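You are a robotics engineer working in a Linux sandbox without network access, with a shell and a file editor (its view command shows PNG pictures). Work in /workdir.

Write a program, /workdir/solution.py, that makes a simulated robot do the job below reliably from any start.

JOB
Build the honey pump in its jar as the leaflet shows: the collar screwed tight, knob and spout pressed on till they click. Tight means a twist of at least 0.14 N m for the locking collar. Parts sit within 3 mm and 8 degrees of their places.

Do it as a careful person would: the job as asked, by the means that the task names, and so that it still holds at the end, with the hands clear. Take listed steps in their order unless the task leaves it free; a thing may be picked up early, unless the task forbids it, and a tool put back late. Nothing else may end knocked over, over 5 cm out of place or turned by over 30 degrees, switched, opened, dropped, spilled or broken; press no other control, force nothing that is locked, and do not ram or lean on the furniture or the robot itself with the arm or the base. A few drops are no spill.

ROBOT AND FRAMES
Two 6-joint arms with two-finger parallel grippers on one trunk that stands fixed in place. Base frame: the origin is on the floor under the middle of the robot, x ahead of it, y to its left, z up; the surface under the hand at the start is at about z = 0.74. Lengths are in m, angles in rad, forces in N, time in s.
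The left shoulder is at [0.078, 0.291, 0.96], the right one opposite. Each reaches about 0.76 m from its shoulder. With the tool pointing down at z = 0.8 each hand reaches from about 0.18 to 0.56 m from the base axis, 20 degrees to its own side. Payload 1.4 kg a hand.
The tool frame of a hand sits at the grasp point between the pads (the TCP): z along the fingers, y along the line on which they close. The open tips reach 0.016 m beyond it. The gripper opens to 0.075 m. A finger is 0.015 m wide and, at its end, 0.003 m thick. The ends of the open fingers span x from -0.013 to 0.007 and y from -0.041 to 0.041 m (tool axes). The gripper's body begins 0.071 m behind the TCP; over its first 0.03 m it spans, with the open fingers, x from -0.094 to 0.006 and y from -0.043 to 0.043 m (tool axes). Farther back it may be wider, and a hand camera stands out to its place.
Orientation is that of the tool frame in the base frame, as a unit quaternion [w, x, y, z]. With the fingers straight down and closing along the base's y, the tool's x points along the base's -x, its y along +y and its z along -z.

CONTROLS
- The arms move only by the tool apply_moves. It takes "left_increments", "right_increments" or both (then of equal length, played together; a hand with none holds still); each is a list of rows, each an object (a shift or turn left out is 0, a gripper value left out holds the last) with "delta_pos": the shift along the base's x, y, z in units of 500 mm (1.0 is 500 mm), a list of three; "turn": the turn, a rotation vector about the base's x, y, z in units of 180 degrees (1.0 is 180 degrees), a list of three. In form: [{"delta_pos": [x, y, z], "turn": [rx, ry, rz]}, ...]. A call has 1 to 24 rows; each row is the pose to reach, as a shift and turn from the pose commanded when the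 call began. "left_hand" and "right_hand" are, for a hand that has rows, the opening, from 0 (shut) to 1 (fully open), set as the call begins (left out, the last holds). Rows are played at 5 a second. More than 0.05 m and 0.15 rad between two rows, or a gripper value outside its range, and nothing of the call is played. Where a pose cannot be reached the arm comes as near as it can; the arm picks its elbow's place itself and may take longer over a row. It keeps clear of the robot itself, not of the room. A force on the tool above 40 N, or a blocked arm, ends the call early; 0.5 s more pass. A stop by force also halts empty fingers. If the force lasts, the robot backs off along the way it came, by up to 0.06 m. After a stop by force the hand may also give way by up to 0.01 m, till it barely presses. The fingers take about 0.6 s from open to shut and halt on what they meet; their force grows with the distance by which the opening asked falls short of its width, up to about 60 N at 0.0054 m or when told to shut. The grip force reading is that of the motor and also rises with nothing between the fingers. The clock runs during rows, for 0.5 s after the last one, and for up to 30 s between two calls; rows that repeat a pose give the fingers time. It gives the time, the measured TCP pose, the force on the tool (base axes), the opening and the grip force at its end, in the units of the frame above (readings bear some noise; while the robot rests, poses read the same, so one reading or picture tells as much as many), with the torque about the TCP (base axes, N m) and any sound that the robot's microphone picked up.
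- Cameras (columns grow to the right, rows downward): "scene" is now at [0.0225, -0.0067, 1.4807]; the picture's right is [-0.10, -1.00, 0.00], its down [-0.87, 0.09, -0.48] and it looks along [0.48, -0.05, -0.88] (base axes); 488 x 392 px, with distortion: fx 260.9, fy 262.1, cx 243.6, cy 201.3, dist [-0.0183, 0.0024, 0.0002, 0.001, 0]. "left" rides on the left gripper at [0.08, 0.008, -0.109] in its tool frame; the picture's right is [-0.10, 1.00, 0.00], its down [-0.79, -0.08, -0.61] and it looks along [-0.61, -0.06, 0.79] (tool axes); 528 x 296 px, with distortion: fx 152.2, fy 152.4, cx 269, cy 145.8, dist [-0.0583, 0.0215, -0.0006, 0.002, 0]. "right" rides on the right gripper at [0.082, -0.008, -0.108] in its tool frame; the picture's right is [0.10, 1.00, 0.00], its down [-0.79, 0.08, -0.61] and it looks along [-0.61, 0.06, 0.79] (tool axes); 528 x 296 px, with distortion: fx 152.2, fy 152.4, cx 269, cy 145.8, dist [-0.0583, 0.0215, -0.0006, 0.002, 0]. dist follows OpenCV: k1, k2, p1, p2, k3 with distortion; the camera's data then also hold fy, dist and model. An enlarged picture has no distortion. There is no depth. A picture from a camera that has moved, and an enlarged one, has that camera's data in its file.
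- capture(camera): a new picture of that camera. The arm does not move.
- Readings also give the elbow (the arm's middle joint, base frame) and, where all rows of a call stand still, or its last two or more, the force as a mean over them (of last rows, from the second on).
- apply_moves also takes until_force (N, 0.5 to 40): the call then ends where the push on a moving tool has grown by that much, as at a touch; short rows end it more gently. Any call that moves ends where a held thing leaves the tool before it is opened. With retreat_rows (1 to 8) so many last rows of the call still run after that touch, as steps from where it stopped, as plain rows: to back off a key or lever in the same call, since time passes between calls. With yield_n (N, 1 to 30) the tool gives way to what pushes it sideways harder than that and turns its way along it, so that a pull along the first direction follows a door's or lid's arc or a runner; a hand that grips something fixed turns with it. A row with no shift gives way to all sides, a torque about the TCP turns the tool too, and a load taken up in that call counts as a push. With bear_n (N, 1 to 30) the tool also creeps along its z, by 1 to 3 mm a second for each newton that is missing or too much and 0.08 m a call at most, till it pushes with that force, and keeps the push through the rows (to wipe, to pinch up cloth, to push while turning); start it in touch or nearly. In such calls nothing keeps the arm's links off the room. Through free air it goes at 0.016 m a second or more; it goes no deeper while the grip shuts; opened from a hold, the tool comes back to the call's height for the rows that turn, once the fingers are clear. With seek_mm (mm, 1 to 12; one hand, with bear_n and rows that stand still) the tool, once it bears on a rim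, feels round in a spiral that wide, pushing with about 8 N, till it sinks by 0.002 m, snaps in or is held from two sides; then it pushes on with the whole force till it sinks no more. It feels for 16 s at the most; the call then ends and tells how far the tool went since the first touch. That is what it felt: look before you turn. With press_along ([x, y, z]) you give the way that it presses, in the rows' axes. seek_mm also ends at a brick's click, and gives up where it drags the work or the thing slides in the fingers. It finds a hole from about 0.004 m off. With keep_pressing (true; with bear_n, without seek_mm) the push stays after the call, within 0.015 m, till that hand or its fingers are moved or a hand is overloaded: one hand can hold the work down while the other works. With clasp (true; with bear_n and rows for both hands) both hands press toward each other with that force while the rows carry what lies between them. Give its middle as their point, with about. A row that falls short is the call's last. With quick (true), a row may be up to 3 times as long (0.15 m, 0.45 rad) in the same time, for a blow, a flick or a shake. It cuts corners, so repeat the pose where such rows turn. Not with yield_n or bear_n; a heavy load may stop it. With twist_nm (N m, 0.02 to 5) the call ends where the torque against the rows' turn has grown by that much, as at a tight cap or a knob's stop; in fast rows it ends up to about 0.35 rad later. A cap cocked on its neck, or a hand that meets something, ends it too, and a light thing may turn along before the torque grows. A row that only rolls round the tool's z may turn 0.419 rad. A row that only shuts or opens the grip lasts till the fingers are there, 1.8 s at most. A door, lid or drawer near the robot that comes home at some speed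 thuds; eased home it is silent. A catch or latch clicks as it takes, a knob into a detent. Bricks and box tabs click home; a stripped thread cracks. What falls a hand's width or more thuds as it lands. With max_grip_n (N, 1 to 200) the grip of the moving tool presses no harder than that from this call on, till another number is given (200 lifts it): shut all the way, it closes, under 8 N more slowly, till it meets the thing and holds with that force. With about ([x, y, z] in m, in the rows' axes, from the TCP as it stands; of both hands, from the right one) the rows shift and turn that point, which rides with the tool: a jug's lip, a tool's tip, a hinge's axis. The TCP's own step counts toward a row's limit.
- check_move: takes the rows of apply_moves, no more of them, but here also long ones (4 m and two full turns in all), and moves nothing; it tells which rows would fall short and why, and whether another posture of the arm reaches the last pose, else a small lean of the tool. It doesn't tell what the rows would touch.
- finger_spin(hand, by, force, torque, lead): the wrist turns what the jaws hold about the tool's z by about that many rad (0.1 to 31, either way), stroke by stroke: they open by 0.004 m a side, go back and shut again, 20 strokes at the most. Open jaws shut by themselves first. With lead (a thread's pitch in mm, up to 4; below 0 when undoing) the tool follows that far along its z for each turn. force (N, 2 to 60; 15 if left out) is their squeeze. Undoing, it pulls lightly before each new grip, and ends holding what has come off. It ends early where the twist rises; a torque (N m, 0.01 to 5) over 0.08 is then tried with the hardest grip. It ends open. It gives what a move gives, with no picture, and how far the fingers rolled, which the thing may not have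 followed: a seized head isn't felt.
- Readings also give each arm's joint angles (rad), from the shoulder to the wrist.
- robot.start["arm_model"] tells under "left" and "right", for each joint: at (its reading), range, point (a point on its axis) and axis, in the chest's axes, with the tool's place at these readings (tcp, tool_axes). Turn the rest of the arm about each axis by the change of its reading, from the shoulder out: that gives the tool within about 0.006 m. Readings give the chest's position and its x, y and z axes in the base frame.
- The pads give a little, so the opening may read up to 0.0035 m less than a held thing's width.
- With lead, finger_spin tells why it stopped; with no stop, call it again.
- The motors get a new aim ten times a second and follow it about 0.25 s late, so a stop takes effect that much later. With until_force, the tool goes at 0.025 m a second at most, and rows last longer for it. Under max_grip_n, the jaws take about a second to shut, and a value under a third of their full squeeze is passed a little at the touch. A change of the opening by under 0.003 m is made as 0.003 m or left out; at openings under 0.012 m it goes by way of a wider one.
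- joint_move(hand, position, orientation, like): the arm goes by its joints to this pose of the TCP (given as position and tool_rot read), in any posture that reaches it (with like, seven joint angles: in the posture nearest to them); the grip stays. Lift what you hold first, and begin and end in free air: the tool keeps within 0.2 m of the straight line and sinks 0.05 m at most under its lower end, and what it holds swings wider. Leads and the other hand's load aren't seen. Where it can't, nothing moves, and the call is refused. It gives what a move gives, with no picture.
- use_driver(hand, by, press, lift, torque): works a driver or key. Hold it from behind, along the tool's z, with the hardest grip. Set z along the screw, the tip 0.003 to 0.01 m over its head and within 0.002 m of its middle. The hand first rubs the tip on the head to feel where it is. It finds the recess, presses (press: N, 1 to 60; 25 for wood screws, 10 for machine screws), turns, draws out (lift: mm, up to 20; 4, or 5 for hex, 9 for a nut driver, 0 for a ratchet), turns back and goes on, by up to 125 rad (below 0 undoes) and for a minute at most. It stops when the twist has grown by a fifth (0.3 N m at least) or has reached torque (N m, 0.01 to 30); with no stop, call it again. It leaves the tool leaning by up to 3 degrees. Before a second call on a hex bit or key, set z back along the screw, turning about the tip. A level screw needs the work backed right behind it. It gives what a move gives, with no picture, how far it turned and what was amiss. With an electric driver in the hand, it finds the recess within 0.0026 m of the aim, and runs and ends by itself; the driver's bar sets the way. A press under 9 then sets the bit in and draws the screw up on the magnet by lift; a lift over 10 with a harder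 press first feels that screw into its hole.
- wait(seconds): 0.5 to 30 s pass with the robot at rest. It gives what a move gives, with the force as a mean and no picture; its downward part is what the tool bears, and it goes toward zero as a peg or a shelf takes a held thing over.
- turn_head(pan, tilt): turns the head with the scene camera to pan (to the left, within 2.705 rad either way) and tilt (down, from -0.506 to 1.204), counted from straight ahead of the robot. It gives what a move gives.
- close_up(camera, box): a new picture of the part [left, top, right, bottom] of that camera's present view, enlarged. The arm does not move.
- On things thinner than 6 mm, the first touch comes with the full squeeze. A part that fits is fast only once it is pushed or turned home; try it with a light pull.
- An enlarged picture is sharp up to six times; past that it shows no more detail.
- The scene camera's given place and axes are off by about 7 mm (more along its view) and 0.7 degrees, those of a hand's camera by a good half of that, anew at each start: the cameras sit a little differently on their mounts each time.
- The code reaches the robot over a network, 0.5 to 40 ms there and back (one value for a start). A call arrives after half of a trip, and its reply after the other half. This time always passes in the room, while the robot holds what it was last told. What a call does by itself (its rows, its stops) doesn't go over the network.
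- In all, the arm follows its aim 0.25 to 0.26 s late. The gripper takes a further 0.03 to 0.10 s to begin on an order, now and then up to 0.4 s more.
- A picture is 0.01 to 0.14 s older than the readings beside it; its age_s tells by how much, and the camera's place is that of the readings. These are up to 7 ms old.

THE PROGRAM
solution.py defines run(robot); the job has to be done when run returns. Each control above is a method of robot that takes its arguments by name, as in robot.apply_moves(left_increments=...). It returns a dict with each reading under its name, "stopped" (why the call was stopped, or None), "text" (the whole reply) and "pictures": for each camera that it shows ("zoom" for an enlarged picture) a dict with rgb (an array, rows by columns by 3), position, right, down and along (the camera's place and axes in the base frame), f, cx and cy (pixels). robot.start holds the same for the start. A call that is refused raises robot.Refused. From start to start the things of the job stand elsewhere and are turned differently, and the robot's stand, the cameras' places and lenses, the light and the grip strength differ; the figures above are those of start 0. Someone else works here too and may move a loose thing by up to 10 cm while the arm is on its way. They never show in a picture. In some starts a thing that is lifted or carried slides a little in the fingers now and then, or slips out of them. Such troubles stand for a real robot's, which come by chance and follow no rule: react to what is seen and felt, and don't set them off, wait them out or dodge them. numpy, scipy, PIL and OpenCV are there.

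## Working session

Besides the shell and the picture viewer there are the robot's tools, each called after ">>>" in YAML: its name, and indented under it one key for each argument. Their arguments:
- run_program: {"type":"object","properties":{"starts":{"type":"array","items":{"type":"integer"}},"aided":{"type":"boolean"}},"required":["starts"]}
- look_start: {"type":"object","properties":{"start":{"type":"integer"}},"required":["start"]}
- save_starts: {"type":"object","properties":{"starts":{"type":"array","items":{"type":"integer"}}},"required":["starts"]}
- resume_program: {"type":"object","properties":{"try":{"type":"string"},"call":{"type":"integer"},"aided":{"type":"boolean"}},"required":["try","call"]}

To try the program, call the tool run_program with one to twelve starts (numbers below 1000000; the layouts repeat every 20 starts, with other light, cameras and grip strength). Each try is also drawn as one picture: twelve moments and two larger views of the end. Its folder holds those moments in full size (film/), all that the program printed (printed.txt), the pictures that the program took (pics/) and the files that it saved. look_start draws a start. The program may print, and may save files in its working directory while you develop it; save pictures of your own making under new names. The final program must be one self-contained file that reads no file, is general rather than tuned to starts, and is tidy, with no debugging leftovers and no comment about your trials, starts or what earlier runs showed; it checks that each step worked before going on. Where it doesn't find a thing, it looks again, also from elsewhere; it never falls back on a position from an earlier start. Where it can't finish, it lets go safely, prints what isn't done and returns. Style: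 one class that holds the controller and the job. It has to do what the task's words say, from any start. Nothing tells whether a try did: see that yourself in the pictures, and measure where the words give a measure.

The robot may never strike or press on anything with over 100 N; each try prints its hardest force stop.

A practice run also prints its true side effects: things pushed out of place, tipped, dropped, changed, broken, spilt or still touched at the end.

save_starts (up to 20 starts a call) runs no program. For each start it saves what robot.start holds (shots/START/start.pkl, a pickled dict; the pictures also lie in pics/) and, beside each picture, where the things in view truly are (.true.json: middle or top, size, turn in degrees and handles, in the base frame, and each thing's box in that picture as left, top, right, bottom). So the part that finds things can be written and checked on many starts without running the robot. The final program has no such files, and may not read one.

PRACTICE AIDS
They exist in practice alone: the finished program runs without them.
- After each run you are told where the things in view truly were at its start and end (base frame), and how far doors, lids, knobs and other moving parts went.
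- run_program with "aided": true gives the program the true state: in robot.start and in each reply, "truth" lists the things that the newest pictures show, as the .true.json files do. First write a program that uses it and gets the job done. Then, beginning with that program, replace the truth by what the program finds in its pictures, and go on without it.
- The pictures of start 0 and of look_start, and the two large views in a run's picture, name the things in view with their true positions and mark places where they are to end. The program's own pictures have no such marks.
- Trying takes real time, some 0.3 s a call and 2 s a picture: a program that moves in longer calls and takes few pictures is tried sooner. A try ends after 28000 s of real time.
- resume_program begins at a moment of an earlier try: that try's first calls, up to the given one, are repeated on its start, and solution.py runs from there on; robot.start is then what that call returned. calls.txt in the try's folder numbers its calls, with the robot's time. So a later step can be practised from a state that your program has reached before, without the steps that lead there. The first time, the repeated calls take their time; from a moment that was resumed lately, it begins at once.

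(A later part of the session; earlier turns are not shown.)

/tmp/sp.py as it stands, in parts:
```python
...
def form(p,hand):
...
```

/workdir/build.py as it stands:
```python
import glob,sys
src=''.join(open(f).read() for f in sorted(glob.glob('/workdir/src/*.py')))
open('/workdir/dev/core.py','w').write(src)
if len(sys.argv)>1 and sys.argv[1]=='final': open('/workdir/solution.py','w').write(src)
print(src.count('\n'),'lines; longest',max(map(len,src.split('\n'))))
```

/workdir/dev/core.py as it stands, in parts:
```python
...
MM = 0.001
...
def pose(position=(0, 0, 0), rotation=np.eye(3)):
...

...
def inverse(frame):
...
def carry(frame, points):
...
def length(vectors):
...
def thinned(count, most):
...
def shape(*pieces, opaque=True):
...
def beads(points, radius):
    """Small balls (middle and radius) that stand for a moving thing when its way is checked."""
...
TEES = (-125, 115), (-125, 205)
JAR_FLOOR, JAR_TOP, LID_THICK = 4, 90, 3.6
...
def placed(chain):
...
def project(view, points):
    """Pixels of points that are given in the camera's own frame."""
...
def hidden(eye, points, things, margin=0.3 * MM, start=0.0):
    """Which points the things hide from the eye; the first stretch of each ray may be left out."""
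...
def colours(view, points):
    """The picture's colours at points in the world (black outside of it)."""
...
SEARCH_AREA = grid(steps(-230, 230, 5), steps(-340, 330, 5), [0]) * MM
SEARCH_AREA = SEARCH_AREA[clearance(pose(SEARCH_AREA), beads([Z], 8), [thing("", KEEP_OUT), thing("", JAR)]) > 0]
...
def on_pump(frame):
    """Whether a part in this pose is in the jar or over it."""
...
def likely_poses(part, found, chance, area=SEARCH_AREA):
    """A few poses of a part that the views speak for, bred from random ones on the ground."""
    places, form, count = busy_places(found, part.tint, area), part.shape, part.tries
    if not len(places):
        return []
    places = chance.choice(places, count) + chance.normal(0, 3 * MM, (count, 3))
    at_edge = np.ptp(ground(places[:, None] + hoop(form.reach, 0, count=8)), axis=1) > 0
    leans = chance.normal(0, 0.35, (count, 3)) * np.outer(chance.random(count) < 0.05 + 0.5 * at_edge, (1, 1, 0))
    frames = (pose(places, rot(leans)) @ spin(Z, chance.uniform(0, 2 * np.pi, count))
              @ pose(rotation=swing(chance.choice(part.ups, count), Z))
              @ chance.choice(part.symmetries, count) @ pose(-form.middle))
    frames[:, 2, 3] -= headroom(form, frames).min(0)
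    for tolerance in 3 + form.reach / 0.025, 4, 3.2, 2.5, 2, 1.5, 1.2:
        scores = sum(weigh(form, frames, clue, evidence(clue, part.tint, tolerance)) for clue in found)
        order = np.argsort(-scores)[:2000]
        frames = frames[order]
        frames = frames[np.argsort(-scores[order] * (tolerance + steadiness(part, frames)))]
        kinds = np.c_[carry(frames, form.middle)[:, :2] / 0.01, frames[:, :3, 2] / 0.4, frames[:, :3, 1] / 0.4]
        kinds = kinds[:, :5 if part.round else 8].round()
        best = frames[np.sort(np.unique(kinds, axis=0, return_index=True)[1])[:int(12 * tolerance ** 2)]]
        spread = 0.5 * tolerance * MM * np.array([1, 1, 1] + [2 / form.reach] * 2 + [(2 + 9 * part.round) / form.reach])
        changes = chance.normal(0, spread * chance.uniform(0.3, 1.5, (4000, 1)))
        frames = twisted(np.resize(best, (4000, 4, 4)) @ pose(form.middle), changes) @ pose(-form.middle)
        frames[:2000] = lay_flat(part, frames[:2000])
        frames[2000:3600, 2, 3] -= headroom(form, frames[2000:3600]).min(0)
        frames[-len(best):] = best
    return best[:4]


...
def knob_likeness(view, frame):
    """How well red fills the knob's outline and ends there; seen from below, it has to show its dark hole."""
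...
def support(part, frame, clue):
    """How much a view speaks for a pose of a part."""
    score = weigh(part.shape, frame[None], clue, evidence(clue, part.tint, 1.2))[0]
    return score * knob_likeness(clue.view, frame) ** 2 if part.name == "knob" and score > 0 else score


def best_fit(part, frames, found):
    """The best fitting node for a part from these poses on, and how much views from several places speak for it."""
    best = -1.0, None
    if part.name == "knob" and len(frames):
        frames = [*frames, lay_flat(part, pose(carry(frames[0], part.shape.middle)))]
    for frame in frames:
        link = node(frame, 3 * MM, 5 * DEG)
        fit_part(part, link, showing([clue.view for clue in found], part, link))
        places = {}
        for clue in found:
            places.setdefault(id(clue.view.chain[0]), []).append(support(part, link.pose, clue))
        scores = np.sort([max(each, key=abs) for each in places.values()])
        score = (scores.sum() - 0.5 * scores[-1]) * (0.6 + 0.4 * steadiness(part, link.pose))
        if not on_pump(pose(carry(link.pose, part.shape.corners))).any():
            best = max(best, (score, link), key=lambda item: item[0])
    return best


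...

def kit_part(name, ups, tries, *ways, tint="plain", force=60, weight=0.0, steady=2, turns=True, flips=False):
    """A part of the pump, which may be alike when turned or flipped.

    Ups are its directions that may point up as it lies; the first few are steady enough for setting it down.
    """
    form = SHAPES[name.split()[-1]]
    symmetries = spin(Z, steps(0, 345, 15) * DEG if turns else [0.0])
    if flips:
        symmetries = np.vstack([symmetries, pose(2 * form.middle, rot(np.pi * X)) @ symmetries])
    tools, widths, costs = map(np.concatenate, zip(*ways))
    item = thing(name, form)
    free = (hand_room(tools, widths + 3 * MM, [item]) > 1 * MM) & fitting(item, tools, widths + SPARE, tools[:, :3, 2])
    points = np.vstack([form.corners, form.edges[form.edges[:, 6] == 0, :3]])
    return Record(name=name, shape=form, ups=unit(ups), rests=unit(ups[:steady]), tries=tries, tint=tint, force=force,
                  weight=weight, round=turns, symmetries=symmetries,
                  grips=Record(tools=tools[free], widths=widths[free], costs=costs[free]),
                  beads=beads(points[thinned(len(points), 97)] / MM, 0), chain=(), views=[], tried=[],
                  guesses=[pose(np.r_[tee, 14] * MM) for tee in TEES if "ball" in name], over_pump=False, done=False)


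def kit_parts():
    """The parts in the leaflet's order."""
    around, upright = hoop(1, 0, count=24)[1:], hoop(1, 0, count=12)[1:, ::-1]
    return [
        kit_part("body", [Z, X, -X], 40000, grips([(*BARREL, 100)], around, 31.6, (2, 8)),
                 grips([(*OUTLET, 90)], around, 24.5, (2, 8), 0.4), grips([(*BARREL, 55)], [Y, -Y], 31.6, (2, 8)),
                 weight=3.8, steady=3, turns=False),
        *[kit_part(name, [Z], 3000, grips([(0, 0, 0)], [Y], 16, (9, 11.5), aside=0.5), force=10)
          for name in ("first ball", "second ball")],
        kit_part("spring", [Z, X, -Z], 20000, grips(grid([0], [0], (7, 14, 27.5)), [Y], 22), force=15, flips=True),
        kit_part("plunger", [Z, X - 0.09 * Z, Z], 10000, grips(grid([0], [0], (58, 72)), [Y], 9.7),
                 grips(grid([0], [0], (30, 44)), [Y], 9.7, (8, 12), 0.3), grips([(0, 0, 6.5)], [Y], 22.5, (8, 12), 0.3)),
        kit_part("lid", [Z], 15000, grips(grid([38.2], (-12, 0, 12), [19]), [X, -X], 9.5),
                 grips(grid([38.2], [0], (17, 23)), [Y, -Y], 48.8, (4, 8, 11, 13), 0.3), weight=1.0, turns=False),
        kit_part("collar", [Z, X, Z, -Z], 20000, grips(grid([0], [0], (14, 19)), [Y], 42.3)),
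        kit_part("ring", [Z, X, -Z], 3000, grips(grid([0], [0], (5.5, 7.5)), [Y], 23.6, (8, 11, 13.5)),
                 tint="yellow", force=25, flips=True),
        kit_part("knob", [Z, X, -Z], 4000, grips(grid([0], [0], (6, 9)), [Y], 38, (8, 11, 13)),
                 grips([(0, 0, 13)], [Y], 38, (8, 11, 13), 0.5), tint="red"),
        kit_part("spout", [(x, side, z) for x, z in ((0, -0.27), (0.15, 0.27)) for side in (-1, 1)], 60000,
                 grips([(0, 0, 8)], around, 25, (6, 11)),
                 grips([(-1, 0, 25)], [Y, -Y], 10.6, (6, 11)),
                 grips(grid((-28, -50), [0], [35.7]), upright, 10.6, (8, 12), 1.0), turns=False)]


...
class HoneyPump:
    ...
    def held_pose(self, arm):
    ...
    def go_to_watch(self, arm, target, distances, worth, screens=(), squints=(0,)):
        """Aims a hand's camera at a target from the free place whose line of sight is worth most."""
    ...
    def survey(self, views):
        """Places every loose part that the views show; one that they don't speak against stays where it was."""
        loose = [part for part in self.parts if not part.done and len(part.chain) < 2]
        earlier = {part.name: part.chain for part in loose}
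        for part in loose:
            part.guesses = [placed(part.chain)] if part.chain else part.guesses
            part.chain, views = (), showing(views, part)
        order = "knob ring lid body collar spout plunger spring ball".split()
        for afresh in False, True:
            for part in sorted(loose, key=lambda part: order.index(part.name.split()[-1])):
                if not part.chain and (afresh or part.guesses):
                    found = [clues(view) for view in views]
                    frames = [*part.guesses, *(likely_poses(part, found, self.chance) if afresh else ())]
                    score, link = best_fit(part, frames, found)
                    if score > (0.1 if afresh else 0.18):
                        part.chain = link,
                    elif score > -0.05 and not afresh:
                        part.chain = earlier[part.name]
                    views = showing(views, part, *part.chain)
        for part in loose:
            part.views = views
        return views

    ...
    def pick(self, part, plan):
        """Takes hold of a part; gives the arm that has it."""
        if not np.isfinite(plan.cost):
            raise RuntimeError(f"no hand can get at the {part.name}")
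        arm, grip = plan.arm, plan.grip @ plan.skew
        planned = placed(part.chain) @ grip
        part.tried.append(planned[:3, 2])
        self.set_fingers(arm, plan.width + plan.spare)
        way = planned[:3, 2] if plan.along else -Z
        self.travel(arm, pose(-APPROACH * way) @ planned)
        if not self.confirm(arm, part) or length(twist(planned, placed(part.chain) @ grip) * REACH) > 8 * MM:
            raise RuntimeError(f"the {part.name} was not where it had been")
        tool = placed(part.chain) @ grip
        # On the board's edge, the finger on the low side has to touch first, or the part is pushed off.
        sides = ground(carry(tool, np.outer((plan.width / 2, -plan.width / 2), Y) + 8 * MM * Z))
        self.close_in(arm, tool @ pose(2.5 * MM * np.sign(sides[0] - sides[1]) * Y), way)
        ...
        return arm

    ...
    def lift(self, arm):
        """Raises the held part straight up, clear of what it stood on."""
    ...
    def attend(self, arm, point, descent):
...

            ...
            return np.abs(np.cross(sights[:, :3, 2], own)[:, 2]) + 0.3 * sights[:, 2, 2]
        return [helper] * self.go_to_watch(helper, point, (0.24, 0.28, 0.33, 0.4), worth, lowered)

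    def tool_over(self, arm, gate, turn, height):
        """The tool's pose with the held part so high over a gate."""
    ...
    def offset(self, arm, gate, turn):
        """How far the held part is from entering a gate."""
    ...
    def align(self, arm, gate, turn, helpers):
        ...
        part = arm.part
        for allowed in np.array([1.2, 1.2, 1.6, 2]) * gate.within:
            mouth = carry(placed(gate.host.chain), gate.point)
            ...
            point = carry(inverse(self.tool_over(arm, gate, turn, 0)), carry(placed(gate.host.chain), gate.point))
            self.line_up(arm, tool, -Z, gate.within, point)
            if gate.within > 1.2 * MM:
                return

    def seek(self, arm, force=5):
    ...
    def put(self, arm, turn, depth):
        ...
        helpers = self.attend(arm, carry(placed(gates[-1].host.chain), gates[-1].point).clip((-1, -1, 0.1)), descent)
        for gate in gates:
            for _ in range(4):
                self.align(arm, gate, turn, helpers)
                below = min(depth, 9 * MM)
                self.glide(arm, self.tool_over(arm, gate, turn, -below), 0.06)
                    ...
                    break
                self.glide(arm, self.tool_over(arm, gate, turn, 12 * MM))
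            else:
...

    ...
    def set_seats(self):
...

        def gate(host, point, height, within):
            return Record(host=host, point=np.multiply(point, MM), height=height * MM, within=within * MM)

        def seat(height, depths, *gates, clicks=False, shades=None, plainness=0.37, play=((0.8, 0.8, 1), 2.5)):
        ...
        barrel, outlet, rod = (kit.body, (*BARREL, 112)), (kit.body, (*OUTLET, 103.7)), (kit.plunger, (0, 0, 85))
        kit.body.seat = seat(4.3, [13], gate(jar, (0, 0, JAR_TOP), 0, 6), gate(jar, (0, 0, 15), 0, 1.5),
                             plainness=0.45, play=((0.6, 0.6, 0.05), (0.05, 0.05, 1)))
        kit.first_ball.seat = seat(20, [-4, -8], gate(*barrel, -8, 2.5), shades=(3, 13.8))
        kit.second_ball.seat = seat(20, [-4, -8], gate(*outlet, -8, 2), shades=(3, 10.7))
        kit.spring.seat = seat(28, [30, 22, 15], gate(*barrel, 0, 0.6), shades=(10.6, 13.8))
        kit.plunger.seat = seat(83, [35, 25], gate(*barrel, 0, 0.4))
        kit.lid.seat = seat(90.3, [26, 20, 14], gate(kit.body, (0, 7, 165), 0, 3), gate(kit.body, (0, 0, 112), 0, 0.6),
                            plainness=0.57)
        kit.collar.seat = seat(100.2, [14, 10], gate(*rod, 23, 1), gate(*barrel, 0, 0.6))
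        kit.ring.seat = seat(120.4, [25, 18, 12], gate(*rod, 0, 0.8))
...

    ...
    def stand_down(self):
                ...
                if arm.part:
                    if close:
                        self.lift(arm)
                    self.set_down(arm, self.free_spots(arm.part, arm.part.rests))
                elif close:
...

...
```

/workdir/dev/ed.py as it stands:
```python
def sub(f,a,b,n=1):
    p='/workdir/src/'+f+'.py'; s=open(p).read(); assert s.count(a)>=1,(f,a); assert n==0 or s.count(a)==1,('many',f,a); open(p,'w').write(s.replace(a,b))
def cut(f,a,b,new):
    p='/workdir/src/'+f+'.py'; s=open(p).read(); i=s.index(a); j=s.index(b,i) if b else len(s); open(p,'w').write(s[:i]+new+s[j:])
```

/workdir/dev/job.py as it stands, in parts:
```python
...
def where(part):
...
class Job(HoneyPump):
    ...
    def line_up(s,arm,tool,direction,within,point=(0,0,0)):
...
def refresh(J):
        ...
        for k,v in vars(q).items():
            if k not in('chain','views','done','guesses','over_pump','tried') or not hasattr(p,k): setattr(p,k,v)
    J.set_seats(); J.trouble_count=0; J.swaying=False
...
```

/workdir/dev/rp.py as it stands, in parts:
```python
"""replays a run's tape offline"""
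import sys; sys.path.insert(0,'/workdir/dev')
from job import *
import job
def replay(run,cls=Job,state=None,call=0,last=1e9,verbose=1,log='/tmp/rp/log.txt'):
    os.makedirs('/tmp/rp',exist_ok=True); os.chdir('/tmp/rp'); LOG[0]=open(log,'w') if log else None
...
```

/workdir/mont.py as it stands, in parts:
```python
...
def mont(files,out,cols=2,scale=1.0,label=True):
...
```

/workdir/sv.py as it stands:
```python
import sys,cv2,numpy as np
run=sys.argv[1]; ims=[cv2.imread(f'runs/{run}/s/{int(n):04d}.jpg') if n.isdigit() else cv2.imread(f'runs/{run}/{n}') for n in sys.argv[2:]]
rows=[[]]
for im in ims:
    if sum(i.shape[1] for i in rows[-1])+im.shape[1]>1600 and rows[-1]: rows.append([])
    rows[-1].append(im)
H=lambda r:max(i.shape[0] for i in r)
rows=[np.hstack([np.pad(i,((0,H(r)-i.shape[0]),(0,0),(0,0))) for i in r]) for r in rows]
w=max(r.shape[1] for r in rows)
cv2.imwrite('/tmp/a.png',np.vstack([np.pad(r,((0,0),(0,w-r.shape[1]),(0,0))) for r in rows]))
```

View /tmp/b.png

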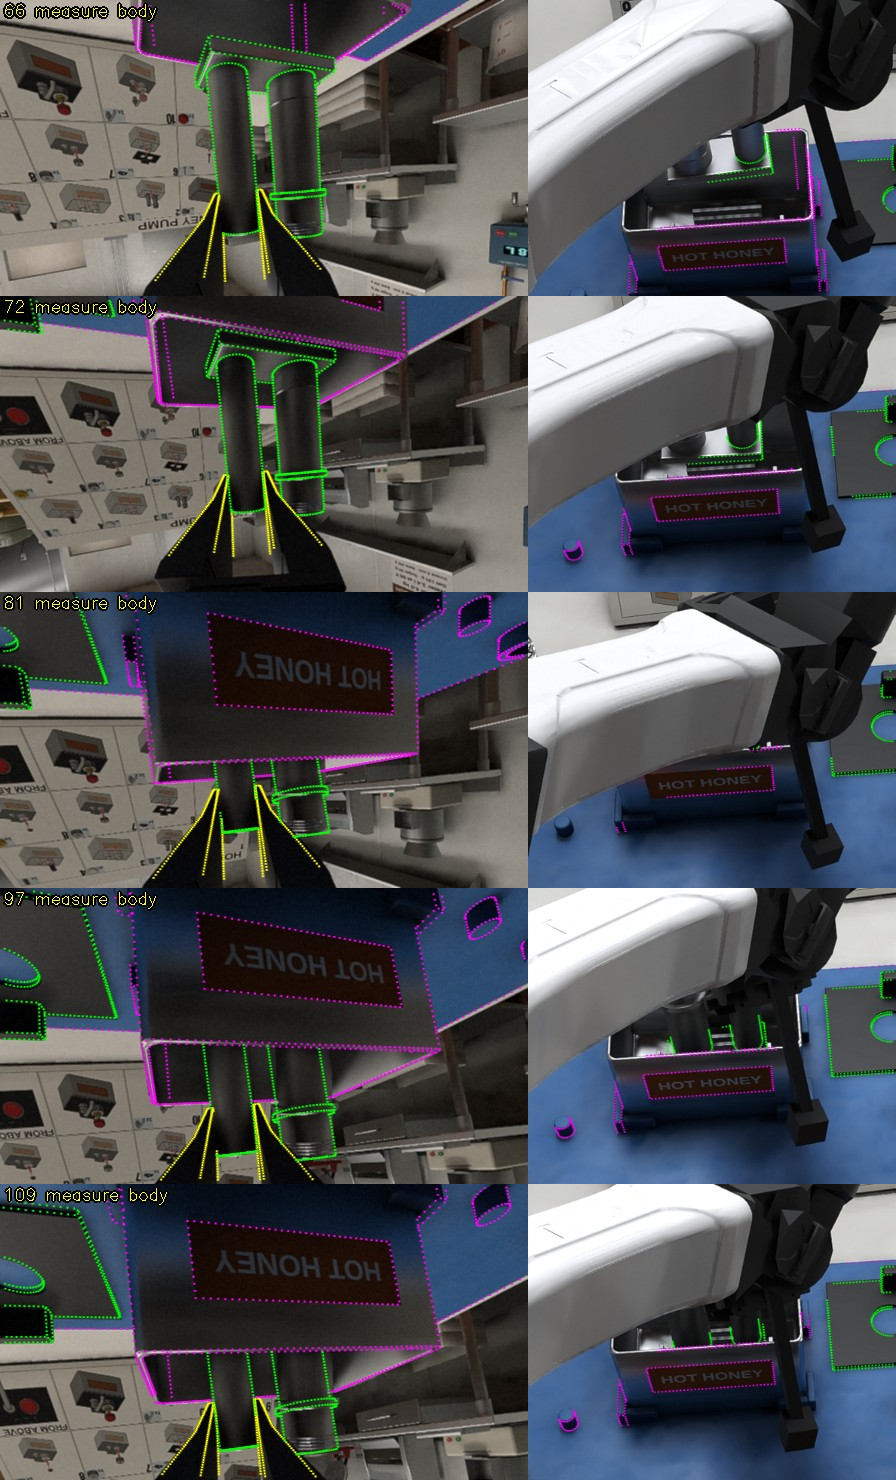

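View /tmp/a.png

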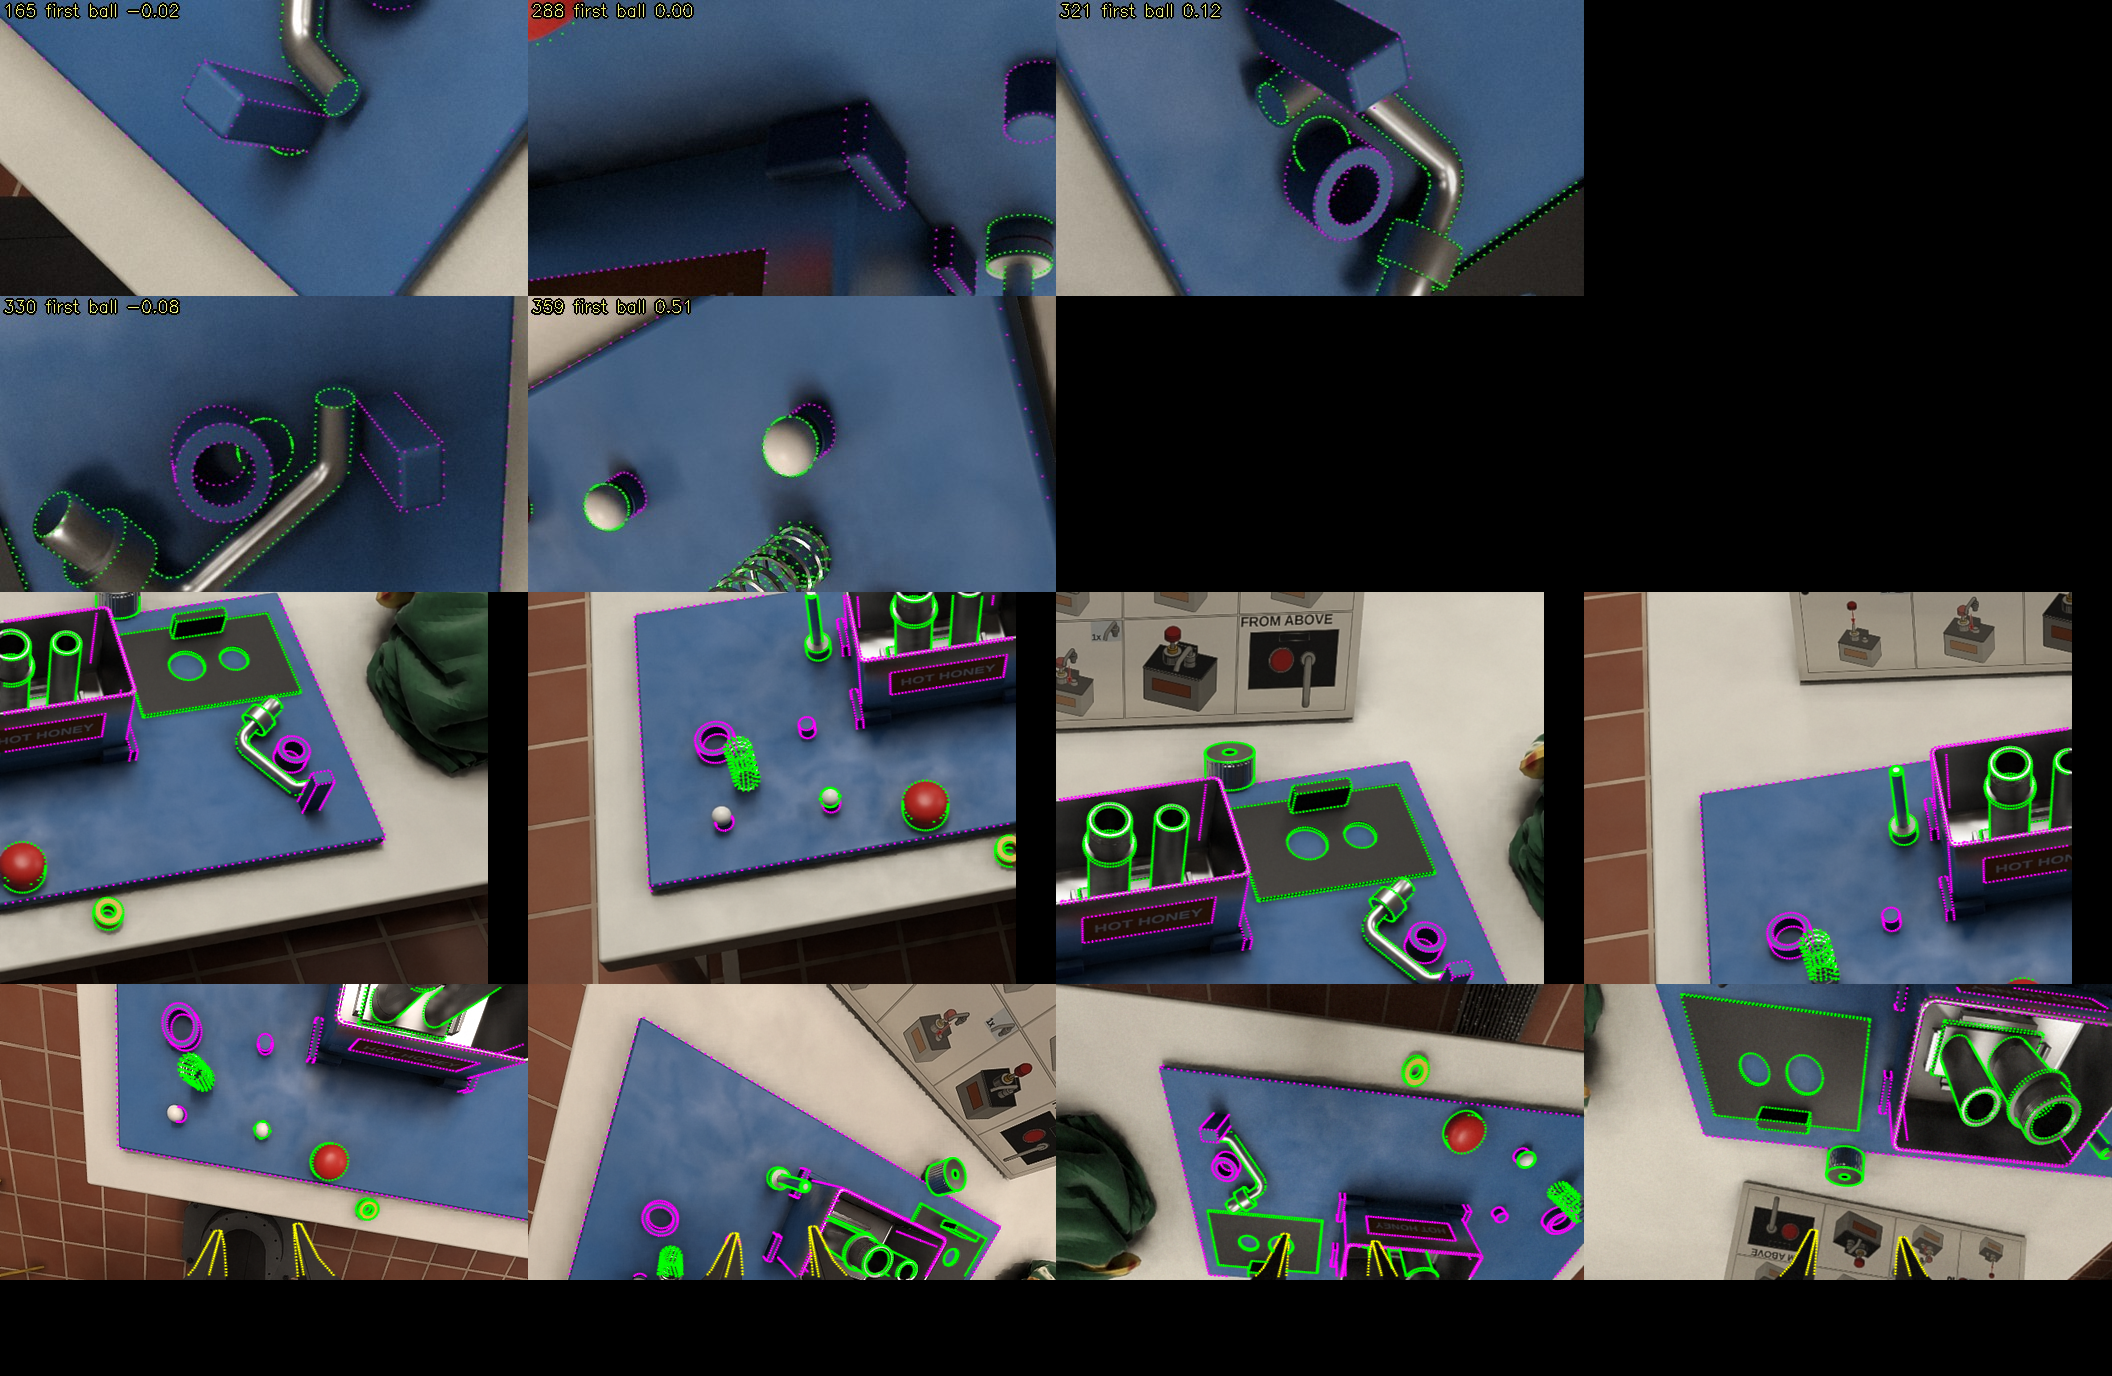

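```bash
cd /workdir && python3 sv.py 059_start105 survey35.png && grep -h "survey 8" runs/05[489]_*/log.txt | grep body | sed 's/survey 8//' | cut -c1-210 | head -40; ls runs/05[4-9]*/tape.pkl | wc -l; df -h /workdir | tail -1
```

```text
[35]  body 0.87 0.8/0 | firs 0.54 True | seco 0.51 True | spri 0.35 7.7/-0 | plun 0.54 1.6/0 | lid 0.68 1.0/0 | coll 0.51 1.1/0 | ring 1.70 1.1/0 | knob 1.53 0.6/-8 | spou 0.70 2.2/0
[82]  body 0.80 82.5/90 | firs 0.31 True | seco 0.47 True | spri 0.03 7.7/-0 | plun 0.50 1.6/0 | lid 0.84 0.9/0 | coll 0.50 1.2/0 | ring 1.28 1.0/0 | knob 1.48 0.7/-8 | spou 0.78 2.2/0
[153]  body 0.69 356.2/90 | firs 0.33 True | seco 0.52 True | spri 0.56 3.6/-0 | plun 0.43 1.8/0 | lid 0.82 1.2/0 | coll 0.59 1.7/0 | ring 1.58 1.3/0 | knob 1.45 0.9/-8 | spou 0.78 2.4/0
[37]  body 0.30 1.2/0 | firs 0.40 True | seco 0.19 True | spri 0.51 0.8/0 | plun 0.69 0.8/0 | lid 0.83 1.4/0 | coll 0.23 True | ring 1.77 1.0/0 | knob 2.03 0.7/0 | spou 0.53 2.3/-2
[37]  body 0.47 0.7/0 | firs 0.46 True | seco 0.38 True | spri 0.47 1.1/0 | plun 0.48 1.1/0 | lid 0.70 0.8/0 | coll 0.42 0.9/0 | ring 1.75 1.0/0 | knob 1.88 0.8/0 | spou 0.54 2.5/-3
[35]  body 1.01 0.8/0 | firs 0.59 True | seco 0.50 True | spri 0.26 3.4/-0 | plun 0.61 1.3/0 | lid 0.79 1.0/0 | coll 0.45 1.0/0 | ring 1.61 1.1/0 | knob 1.38 0.9/-8 | spou 0.78 2.2/0
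[37]  body 0.23 0.6/0 | firs 0.41 True | seco 0.18 True | spri 0.27 0.8/0 | plun 0.44 0.5/0 | lid 0.59 0.8/0 | coll 0.43 True | ring 1.55 1.1/0 | knob 1.75 0.6/0 | spou 0.26 3.0/-3
[37]  body 0.53 0.6/0 | firs 0.43 True | seco 0.40 True | spri 0.53 0.8/0 | plun 0.59 1.2/0 | lid 0.73 0.7/0 | coll 0.51 1.0/0 | ring 1.86 1.1/0 | knob 1.92 0.8/0 | spou 0.42 2.5/-3
[37]  body 0.36 0.7/0 | firs 0.43 True | seco 0.20 True | spri 0.38 0.7/0 | plun 0.66 1.0/0 | lid 0.70 0.9/0 | coll -1.00 False | ring 1.66 1.1/0 | knob 2.00 0.7/0 | spou 0.51 2.5/-3
[37]  body 0.49 0.7/0 | firs 0.45 True | seco 0.37 True | spri 0.53 0.7/0 | plun 0.56 1.1/0 | lid 0.85 1.1/0 | coll 0.36 0.8/0 | ring 1.76 0.9/0 | knob 1.97 0.8/0 | spou 0.52 2.8/-3
[87]  body 0.66 11.8/0 | firs 0.47 True | seco 0.40 True | spri 0.58 0.7/0 | plun 0.52 1.1/0 | lid 0.74 1.0/0 | coll 0.29 0.9/0 | ring 1.76 1.0/0 | knob 1.84 0.6/0 | spou 0.53 2.9/-3
[37]  body 0.61 0.8/0 | firs 0.29 True | seco 0.27 True | spri 0.33 1.5/0 | plun 0.53 1.0/0 | lid 0.82 0.6/0 | coll 0.78 1.3/1 | ring 1.82 0.6/0 | knob 1.00 2.6/0 | spou 0.43 2.9/0
[37]  body 0.35 1.8/0 | firs 0.24 True | seco 0.15 True | spri 0.49 1.0/0 | plun 0.49 0.6/0 | lid 0.95 0.7/0 | coll 0.74 1.6/-1 | ring 1.89 0.7/0 | knob 2.04 0.7/0 | spou 0.32 1.4/0
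[35]  body 0.71 0.5/0 | firs 0.49 True | seco 0.32 True | spri 0.25 237.2/49 | plun 0.59 0.9/0 | lid 0.99 0.3/0 | coll 0.62 3.0/0 | ring 0.79 1.8/0 | knob 1.60 1.1/0 | spou 0.48 3.9/0
[37]  body 0.49 0.8/0 | firs 0.32 True | seco 0.18 True | spri 0.42 0.9/0 | plun 0.72 0.6/0 | lid 1.03 0.4/0 | coll 0.41 1.9/1 | ring 1.84 0.5/0 | knob 1.43 1.0/-5 | spou 0.33 2.6/0
[37]  body 0.27 1.4/-0 | firs 0.35 True | seco 0.14 True | spri 0.49 0.6/0 | plun 0.81 0.8/0 | lid 0.95 0.6/0 | coll 0.90 0.8/0 | ring 0.49 1.4/1 | knob 1.38 0.7/-2 | spou 0.65 2.7/-7
[35]  body 0.91 0.7/0 | firs 0.56 True | seco 0.51 True | spri 0.65 1.0/0 | plun 0.54 1.6/0 | lid 0.77 0.4/0 | coll 0.67 1.3/-0 | ring 1.28 0.8/2 | knob 1.96 1.0/0 | spou 0.14 314.7/-3
[37]  body 0.64 3.0/-1 | firs 0.42 True | seco 0.17 True | spri 0.47 0.8/0 | plun 0.54 1.0/0 | lid 0.91 0.3/0 | coll 0.97 0.4/0 | ring 1.03 1.6/0 | knob 1.03 0.7/4 | spou 0.55 2.8/0
[37]  body 0.70 1.4/0 | firs 0.41 True | seco 0.24 True | spri 0.33 2.0/0 | plun 0.44 1.9/0 | lid 0.78 0.7/0 | coll 1.37 0.8/0 | ring 1.81 0.8/0 | knob 0.78 2.5/6 | spou 0.56 2.6/-1
17
/dev/vda        252G   13G   69G  15% /
```

View /tmp/a.png

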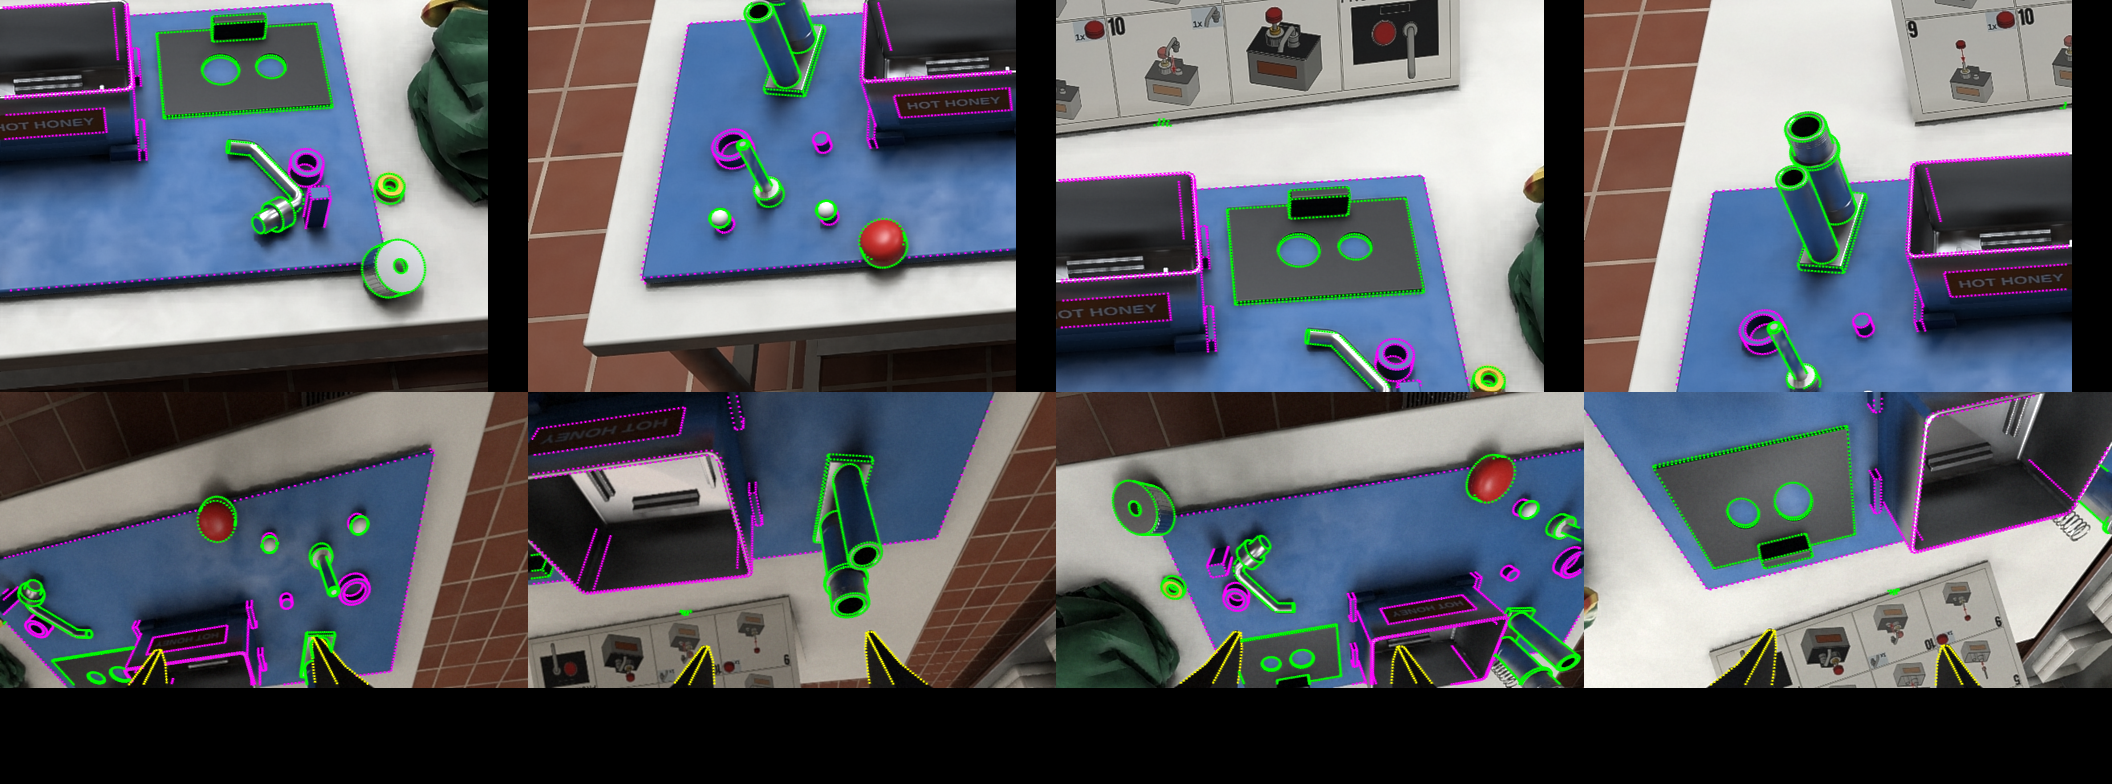

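```bash
cd /workdir/dev && cat > /tmp/t3.py <<'E'
import sys; sys.path.insert(0,'/workdir/dev')
from rp import *
OUT=[];VS=[]
class T(Job):
    def survey(s,views):
        VS.extend(views); raise KeyError
for run in '059_start105','059_start103','059_start119','059_start111':
    replay(run,T,log='/tmp/rp/log.txt')
ims=[]
for v in VS:
    cam=placed(v.chain); p=carry(inverse(cam),np.array([0,0,.01])); c=project(v,p)
    if (c>20).all() and (c<v.size-20).all() and not hidden(cam[:3,3],np.array([[0,0,.006]]),v.things)[0]:
        r=v.focal[0]*.06/p[2]; size=480; s=size/2/r
        im=cv2.warpAffine(v.rgb[:,:,::-1],np.array([[s,0,size/2-s*c[0]],[0,s,size/2-s*c[1]]]),(size,size),flags=cv2.INTER_CUBIC)
        for z,col in((4.3,(0,255,0)),(14,(0,0,255))):
            q=(project(v,carry(inverse(cam),np.array([(-19,-41,z),(19,-41,z),(19,41,z),(-19,41,z)])*MM))-c)*s+size/2
            cv2.polylines(im,[np.int32(q*16)],True,col,1,cv2.LINE_AA,4)
        cv2.putText(im,str((cam[:3,3]/MM).round()),(5,15),0,.5,(0,255,255))
        ims.append((-r,im))
ims.sort(key=lambda x:x[0]); print(len(ims)); mont([i for _,i in ims[:6]],'/tmp/a.png',3,1)
E
export OMP_NUM_THREADS=1 OPENBLAS_NUM_THREADS=1; python3 /tmp/t3.py; cd ..; grep -h -B8 "watch body" runs/05[489]_*/log.txt | grep -E "in, offset|first touch|put body" | sed 's/  */ /g' | cut -c1-100 | paste - - | head -40
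```

```text
end 35 KeyError()
end 37 KeyError()
end 37 KeyError()
end 37 KeyError()
1
[55] put body left tilt 60 head -15 16.0 cost 1.1	[75] in, offset [ 1.1 -0.9 -9.6] helpers 1
[319] put body left tilt 46 head -45 16.0 cost 1.2	[341] !! ['the left tool went since the first touch: [-0.0003, -0.0015, -0.0075]', 'stopped in row 2
[343] in, offset [ 1.8 -1.3 -11.6] helpers 1	[92] put body left tilt 58 head -92 16.0 cost 1.6
[112] in, offset [ -1.4 -0.2 -13.9] helpers 1	[75] put body right tilt 45 head -15 16.0 cost 1.2
[95] in, offset [ 0. 0.4 -13.6] helpers 1	[81] put body right tilt 37 head -15 16.0 cost 1.2
[99] in, offset [ 0.9 0.2 -13.3] helpers 1	[102] put body right tilt 37 head 76 16.0 cost 1.3
[120] in, offset [ 0. -0.2 -13.5] helpers 1	[130] put body right tilt 59 head 89 16.0 cost 1.8
[151] in, offset [ 0.1 0.5 -12.8] helpers 1	[57] put body left tilt 59 head -45 16.0 cost 1.4
[77] in, offset [ 0.2 -0.9 -13.4] helpers 1	[175] put body right tilt 73 head 15 13.0 cost 1.3
[198] in, offset [ -0.3 -0.4 -10.9] helpers 1	[64] put body left tilt 59 head -94 13.0 cost 1.8
[86] in, offset [ 0.7 -0.8 -11.3] helpers 1	[65] put body left tilt 59 head -45 13.0 cost 1.4
[86] in, offset [ 0.8 -0.4 -10.9] helpers 1	[61] put body left tilt 59 head -15 13.0 cost 1.1
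[82] !! ['the left tool went since the first touch: [0.0009, 0.0007, 0.0001]'] 	[84] in, offset [ 7. -2.5 -7.3] helpers 1
[63] put body left tilt 60 head -95 13.0 cost 1.8	[84] in, offset [ 0.8 -1.3 -10.7] helpers 1
[64] put body left tilt 60 head -44 13.0 cost 1.4	[91] !! ['the left tool went since the first touch: [-0.001, 0.0008, -0.0072]', 'stopped in row 2 (l
[93] in, offset [ 5.3 -1.8 -7.8] helpers 1	[89] put body left tilt 58 head -92 13.0 cost 1.5
[110] in, offset [ 0.1 0.2 -11.4] helpers 1	[151] put body left tilt 82 head -90 13.0 cost 11.1
[174] in, offset [ 0.5 -1.7 -12.3] helpers 1	[68] put body left tilt 37 head -76 13.0 cost 1.1
[88] in, offset [ 0.8 -0.2 -10.3] helpers 1	[126] put body right tilt 45 head -46 13.0 cost 1.8
[148] in, offset [ -0.1 -0.2 -10.9] helpers 1	[165] put body left tilt 49 head 14 13.0 cost 2.0
[186] in, offset [ 1.1 -0.8 -6.8] helpers 1	[65] put body left tilt 58 head -75 13.0 cost 1.2
[86] in, offset [ 0.8 -0.7 -9.6] helpers 1	[122] put body right tilt 37 head -14 13.0 cost 1.0
[143] in, offset [ 0.9 -0.1 -10.6] helpers 1	[62] put body left tilt 60 head -15 13.0 cost 1.1
[82] !! ['the left tool went since the first touch: [0.0005, -0.0012, -0.0075]', 'stopped in row 2 (	[84] in, offset [ 2.8 -1. -10.6] helpers 1
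[64] put body left tilt 67 head -60 13.0 cost 1.1	[84] in, offset [ 0.1 -1.7 -9.8] helpers 1
[63] put body left tilt 37 head -45 13.0 cost 0.9	[83] in, offset [ 0.3 -0.6 -9.9] helpers 1
```

View /tmp/a.png

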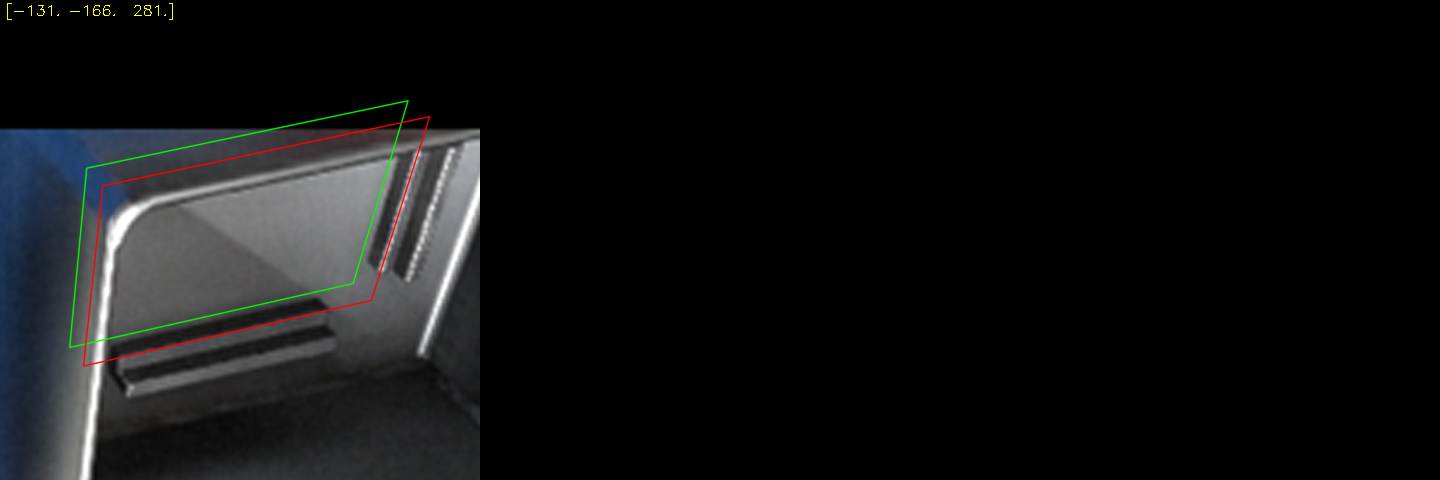

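```bash
cd /workdir/dev && cat > /tmp/e2.py <<'E'
import sys; sys.path.insert(0,'/workdir/dev')
from ed import sub, cut
sub('k_handle','''np.array([1.2, 1.2, 1.6, 2]) * gate.within:''','''np.array([1.2, 1.2, 1.6, 2])[:gate.looks] * gate.within:''')
sub('k_handle','''            self.line_up(arm, tool, -Z, gate.within, point)
            if gate.within > 1.2 * MM:
                return
''','''            self.line_up(arm, tool, -Z, gate.within, point)
''')
sub('k_handle','''        return [helper] * self.go_to_watch(helper, point, (0.24, 0.28, 0.33, 0.4), worth, lowered)
''','''        return [helper] * any(self.go_to_watch(helper, point + rise * Z, (0.24, 0.28, 0.33, 0.4), worth, lowered)
                              for rise in (0, 50 * MM))
''')
sub('k_handle','''        for gate in gates:
            for _ in range(4):
''','''        for gate in gates:
            retreat = self.offset(arm, gate, turn)[2] if gate is not gates[0] else 0
            for _ in range(4):
''')
sub('k_handle','''self.tool_over(arm, gate, turn, 12 * MM))''','''self.tool_over(arm, gate, turn, max(retreat, 12 * MM)))''')
sub('k_handle','''        if not np.isfinite(plan.cost):
            raise RuntimeError(f"no hand can get at the {part.name}")
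''','''        if not np.isfinite(plan.cost):
            part.chain, part.views, part.guesses = (), [], []
            raise RuntimeError(f"no hand can get at the {part.name}")
''')
sub('l_job','''        def gate(host, point, height, within):
            return Record(host=host, point=np.multiply(point, MM), height=height * MM, within=within * MM)
''','''        def gate(host, point, height, within, looks=4):
            return Record(host=host, point=np.multiply(point, MM), height=height * MM, within=within * MM, looks=looks)
''')
sub('l_job','''gate(jar, (0, 0, JAR_TOP), 0, 6), gate(jar, (0, 0, 15), 0, 1.5),''','''gate(jar, (0, 0, JAR_TOP), 0, 6, 1), gate(jar, (0, 0, 15), 0, 0.6, 1),''')
sub('l_job','''gate(*barrel, -8, 2.5)''','''gate(*barrel, -8, 2.5, 1)''')
sub('l_job','''gate(*outlet, -8, 2)''','''gate(*outlet, -8, 2, 1)''')
sub('l_job','''        kit.lid.seat = seat(90.3, [26, 20, 14], gate(kit.body, (0, 7, 165), 0, 3), gate(kit.body, (0, 0, 112), 0, 0.6),
                            plainness=0.57)
''','''        kit.lid.seat = seat(90.3, [26, 20, 14], gate(kit.body, (0, 7, 165), 0, 3, 1),
                            gate(kit.body, (0, 0, 112), 0, 0.6), plainness=0.57)
''')
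sub('l_job','''                    if close:
                        self.lift(arm)
''','''                    if close or on_pump(self.held_pose(arm)):
                        self.lift(arm)
''')
sub('f_grips','''def kit_part(name, ups, tries, *ways, tint="plain", force=60, weight=0.0, steady=2, turns=True, flips=False):''',
 '''def kit_part(name, ups, tries, *ways, tint="plain", force=60, weight=0.0, steady=2, turns=True, flips=False, tees=()):''')
sub('f_grips','''    points = np.vstack([form.corners, form.edges[form.edges[:, 6] == 0, :3]])
    return Record(''','''    points = np.vstack([form.corners, form.edges[form.edges[:, 6] == 0, :3]])
    homes = [pose(np.r_[tee, 14] * MM) for tee in tees]
    return Record(''')
sub('f_grips','''                  beads=beads(points[thinned(len(points), 97)] / MM, 0), chain=(), views=[], tried=[],
                  guesses=[pose(np.r_[tee, 14] * MM) for tee in TEES if "ball" in name], over_pump=False, done=False)
''','''                  beads=beads(points[thinned(len(points), 97)] / MM, 0), homes=homes, chain=tuple(map(node, homes)),
                  views=[], tried=[], guesses=[], over_pump=False, done=False)
''')
sub('f_grips','''(9, 11.5), aside=0.5), force=10)
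          for name in ("first ball", "second ball")],''','''(9, 11.5), aside=0.5), force=10, tees=[tee])
          for name, tee in zip(("first ball", "second ball"), TEES)],''')
sub('i_survey','''                    frames = [*part.guesses, *(likely_poses(part, found, self.chance) if afresh else ())]
''','''                    frames = part.guesses + (part.homes + likely_poses(part, found, self.chance) if afresh else [])
''')
sub('d_wfind','''    return best[:4]
''','''    return list(best[:4])
''')
sub('d_wfind','''    return score * knob_likeness(clue.view, frame) ** 2 if part.name == "knob" and score > 0 else score
''','''    if score > 0 and "ball" in part.name:
        red, _, blue = colours(clue.view, frame[None, :3, 3])[0]
        return score * (red > 0.65 * blue)
    return score * knob_likeness(clue.view, frame) ** 2 if score > 0 and part.name == "knob" else score
''')
sub('d_wfind','''        if not on_pump(pose(carry(link.pose, part.shape.corners))).any():
''','''        astray = length((SEARCH_AREA - carry(link.pose, part.shape.middle))[:, :2]).min() > 8 * MM
        if not astray and not on_pump(pose(carry(link.pose, part.shape.corners))).any():
''')
E
python3 /tmp/e2.py; cd ..; python3 build.py; cd dev; sed -i "s/if k not in('chain','views'/if k not in('chain','views'/" job.py; cat > /tmp/t4.py <<'E'
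import sys; sys.path.insert(0,'/workdir/dev')
from rp import *
class T(Job):
    def survey(s,views):
        V=super().survey(views); print(RUN,[(p.name[:4],round(float(p.score),2),where(p)[:22]) for p in s.parts if 'ball' in p.name or p.name in('spring','spout')]); raise KeyError
for RUN in sys.argv[1:]:
    replay(RUN,T,log='/tmp/rp/log%s.txt'%RUN)
E
export OMP_NUM_THREADS=1 OPENBLAS_NUM_THREADS=1; (python3 /tmp/t4.py 059_start105 059_start104 059_start113 & python3 /tmp/t4.py 059_start115 059_start118 058_start46; wait) | grep -v "^end"
```

```text
2113 lines; longest 123
059_start105 [('firs', 0.49, '[-125.6  115.1   14.4]'), ('seco', 0.32, '[-125.   205.9   12.9]'), ('spri', -1.0, 'nowhere'), ('spou', 0.48, '[-130.3 -180.2   15.6]')]
059_start104 [('firs', 0.15, '[-125.  115.   14.] [0'), ('seco', 0.13, '[-125.  205.   14.] [0'), ('spri', 0.38, '[-88.1 182.6  55. ] [-'), ('spou', 0.32, '[ -38.9 -203.    15.6]')]
059_start113 [('firs', 0.35, '[-125.3  115.1   14.1]'), ('seco', 0.14, '[-125.  205.   14.] [0'), ('spri', 0.62, '[-17.3 134.9  55. ] [-'), ('spou', 0.65, '[-179.8   16.9    4.3]')]
059_start115 [('firs', 0.51, '[-125.6  115.    14.3]'), ('seco', 0.56, '[-125.7  205.4   14.2]'), ('spri', 0.65, '[ -6.1 258.9  55. ] [ '), ('spou', 0.14, '[ 158.4 -211.3    2.8]')]
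059_start118 [('firs', 0.17, '[-125.  115.   14.] [0'), ('seco', 0.42, '[-125.1  205.5   13.3]'), ('spri', 0.49, '[-70.4 103.2   0. ] [-'), ('spou', 0.55, '[-135.9 -155.5   15.6]')]
058_start46 [('firs', 0.18, '[-125.   115.    13.5]'), ('seco', 0.4, '[-125.2  205.3   13.5]'), ('spri', 0.25, '[-89.6 242.1  55. ] [-'), ('spou', 0.27, '[-178.  -120.8    7.4]')]
```

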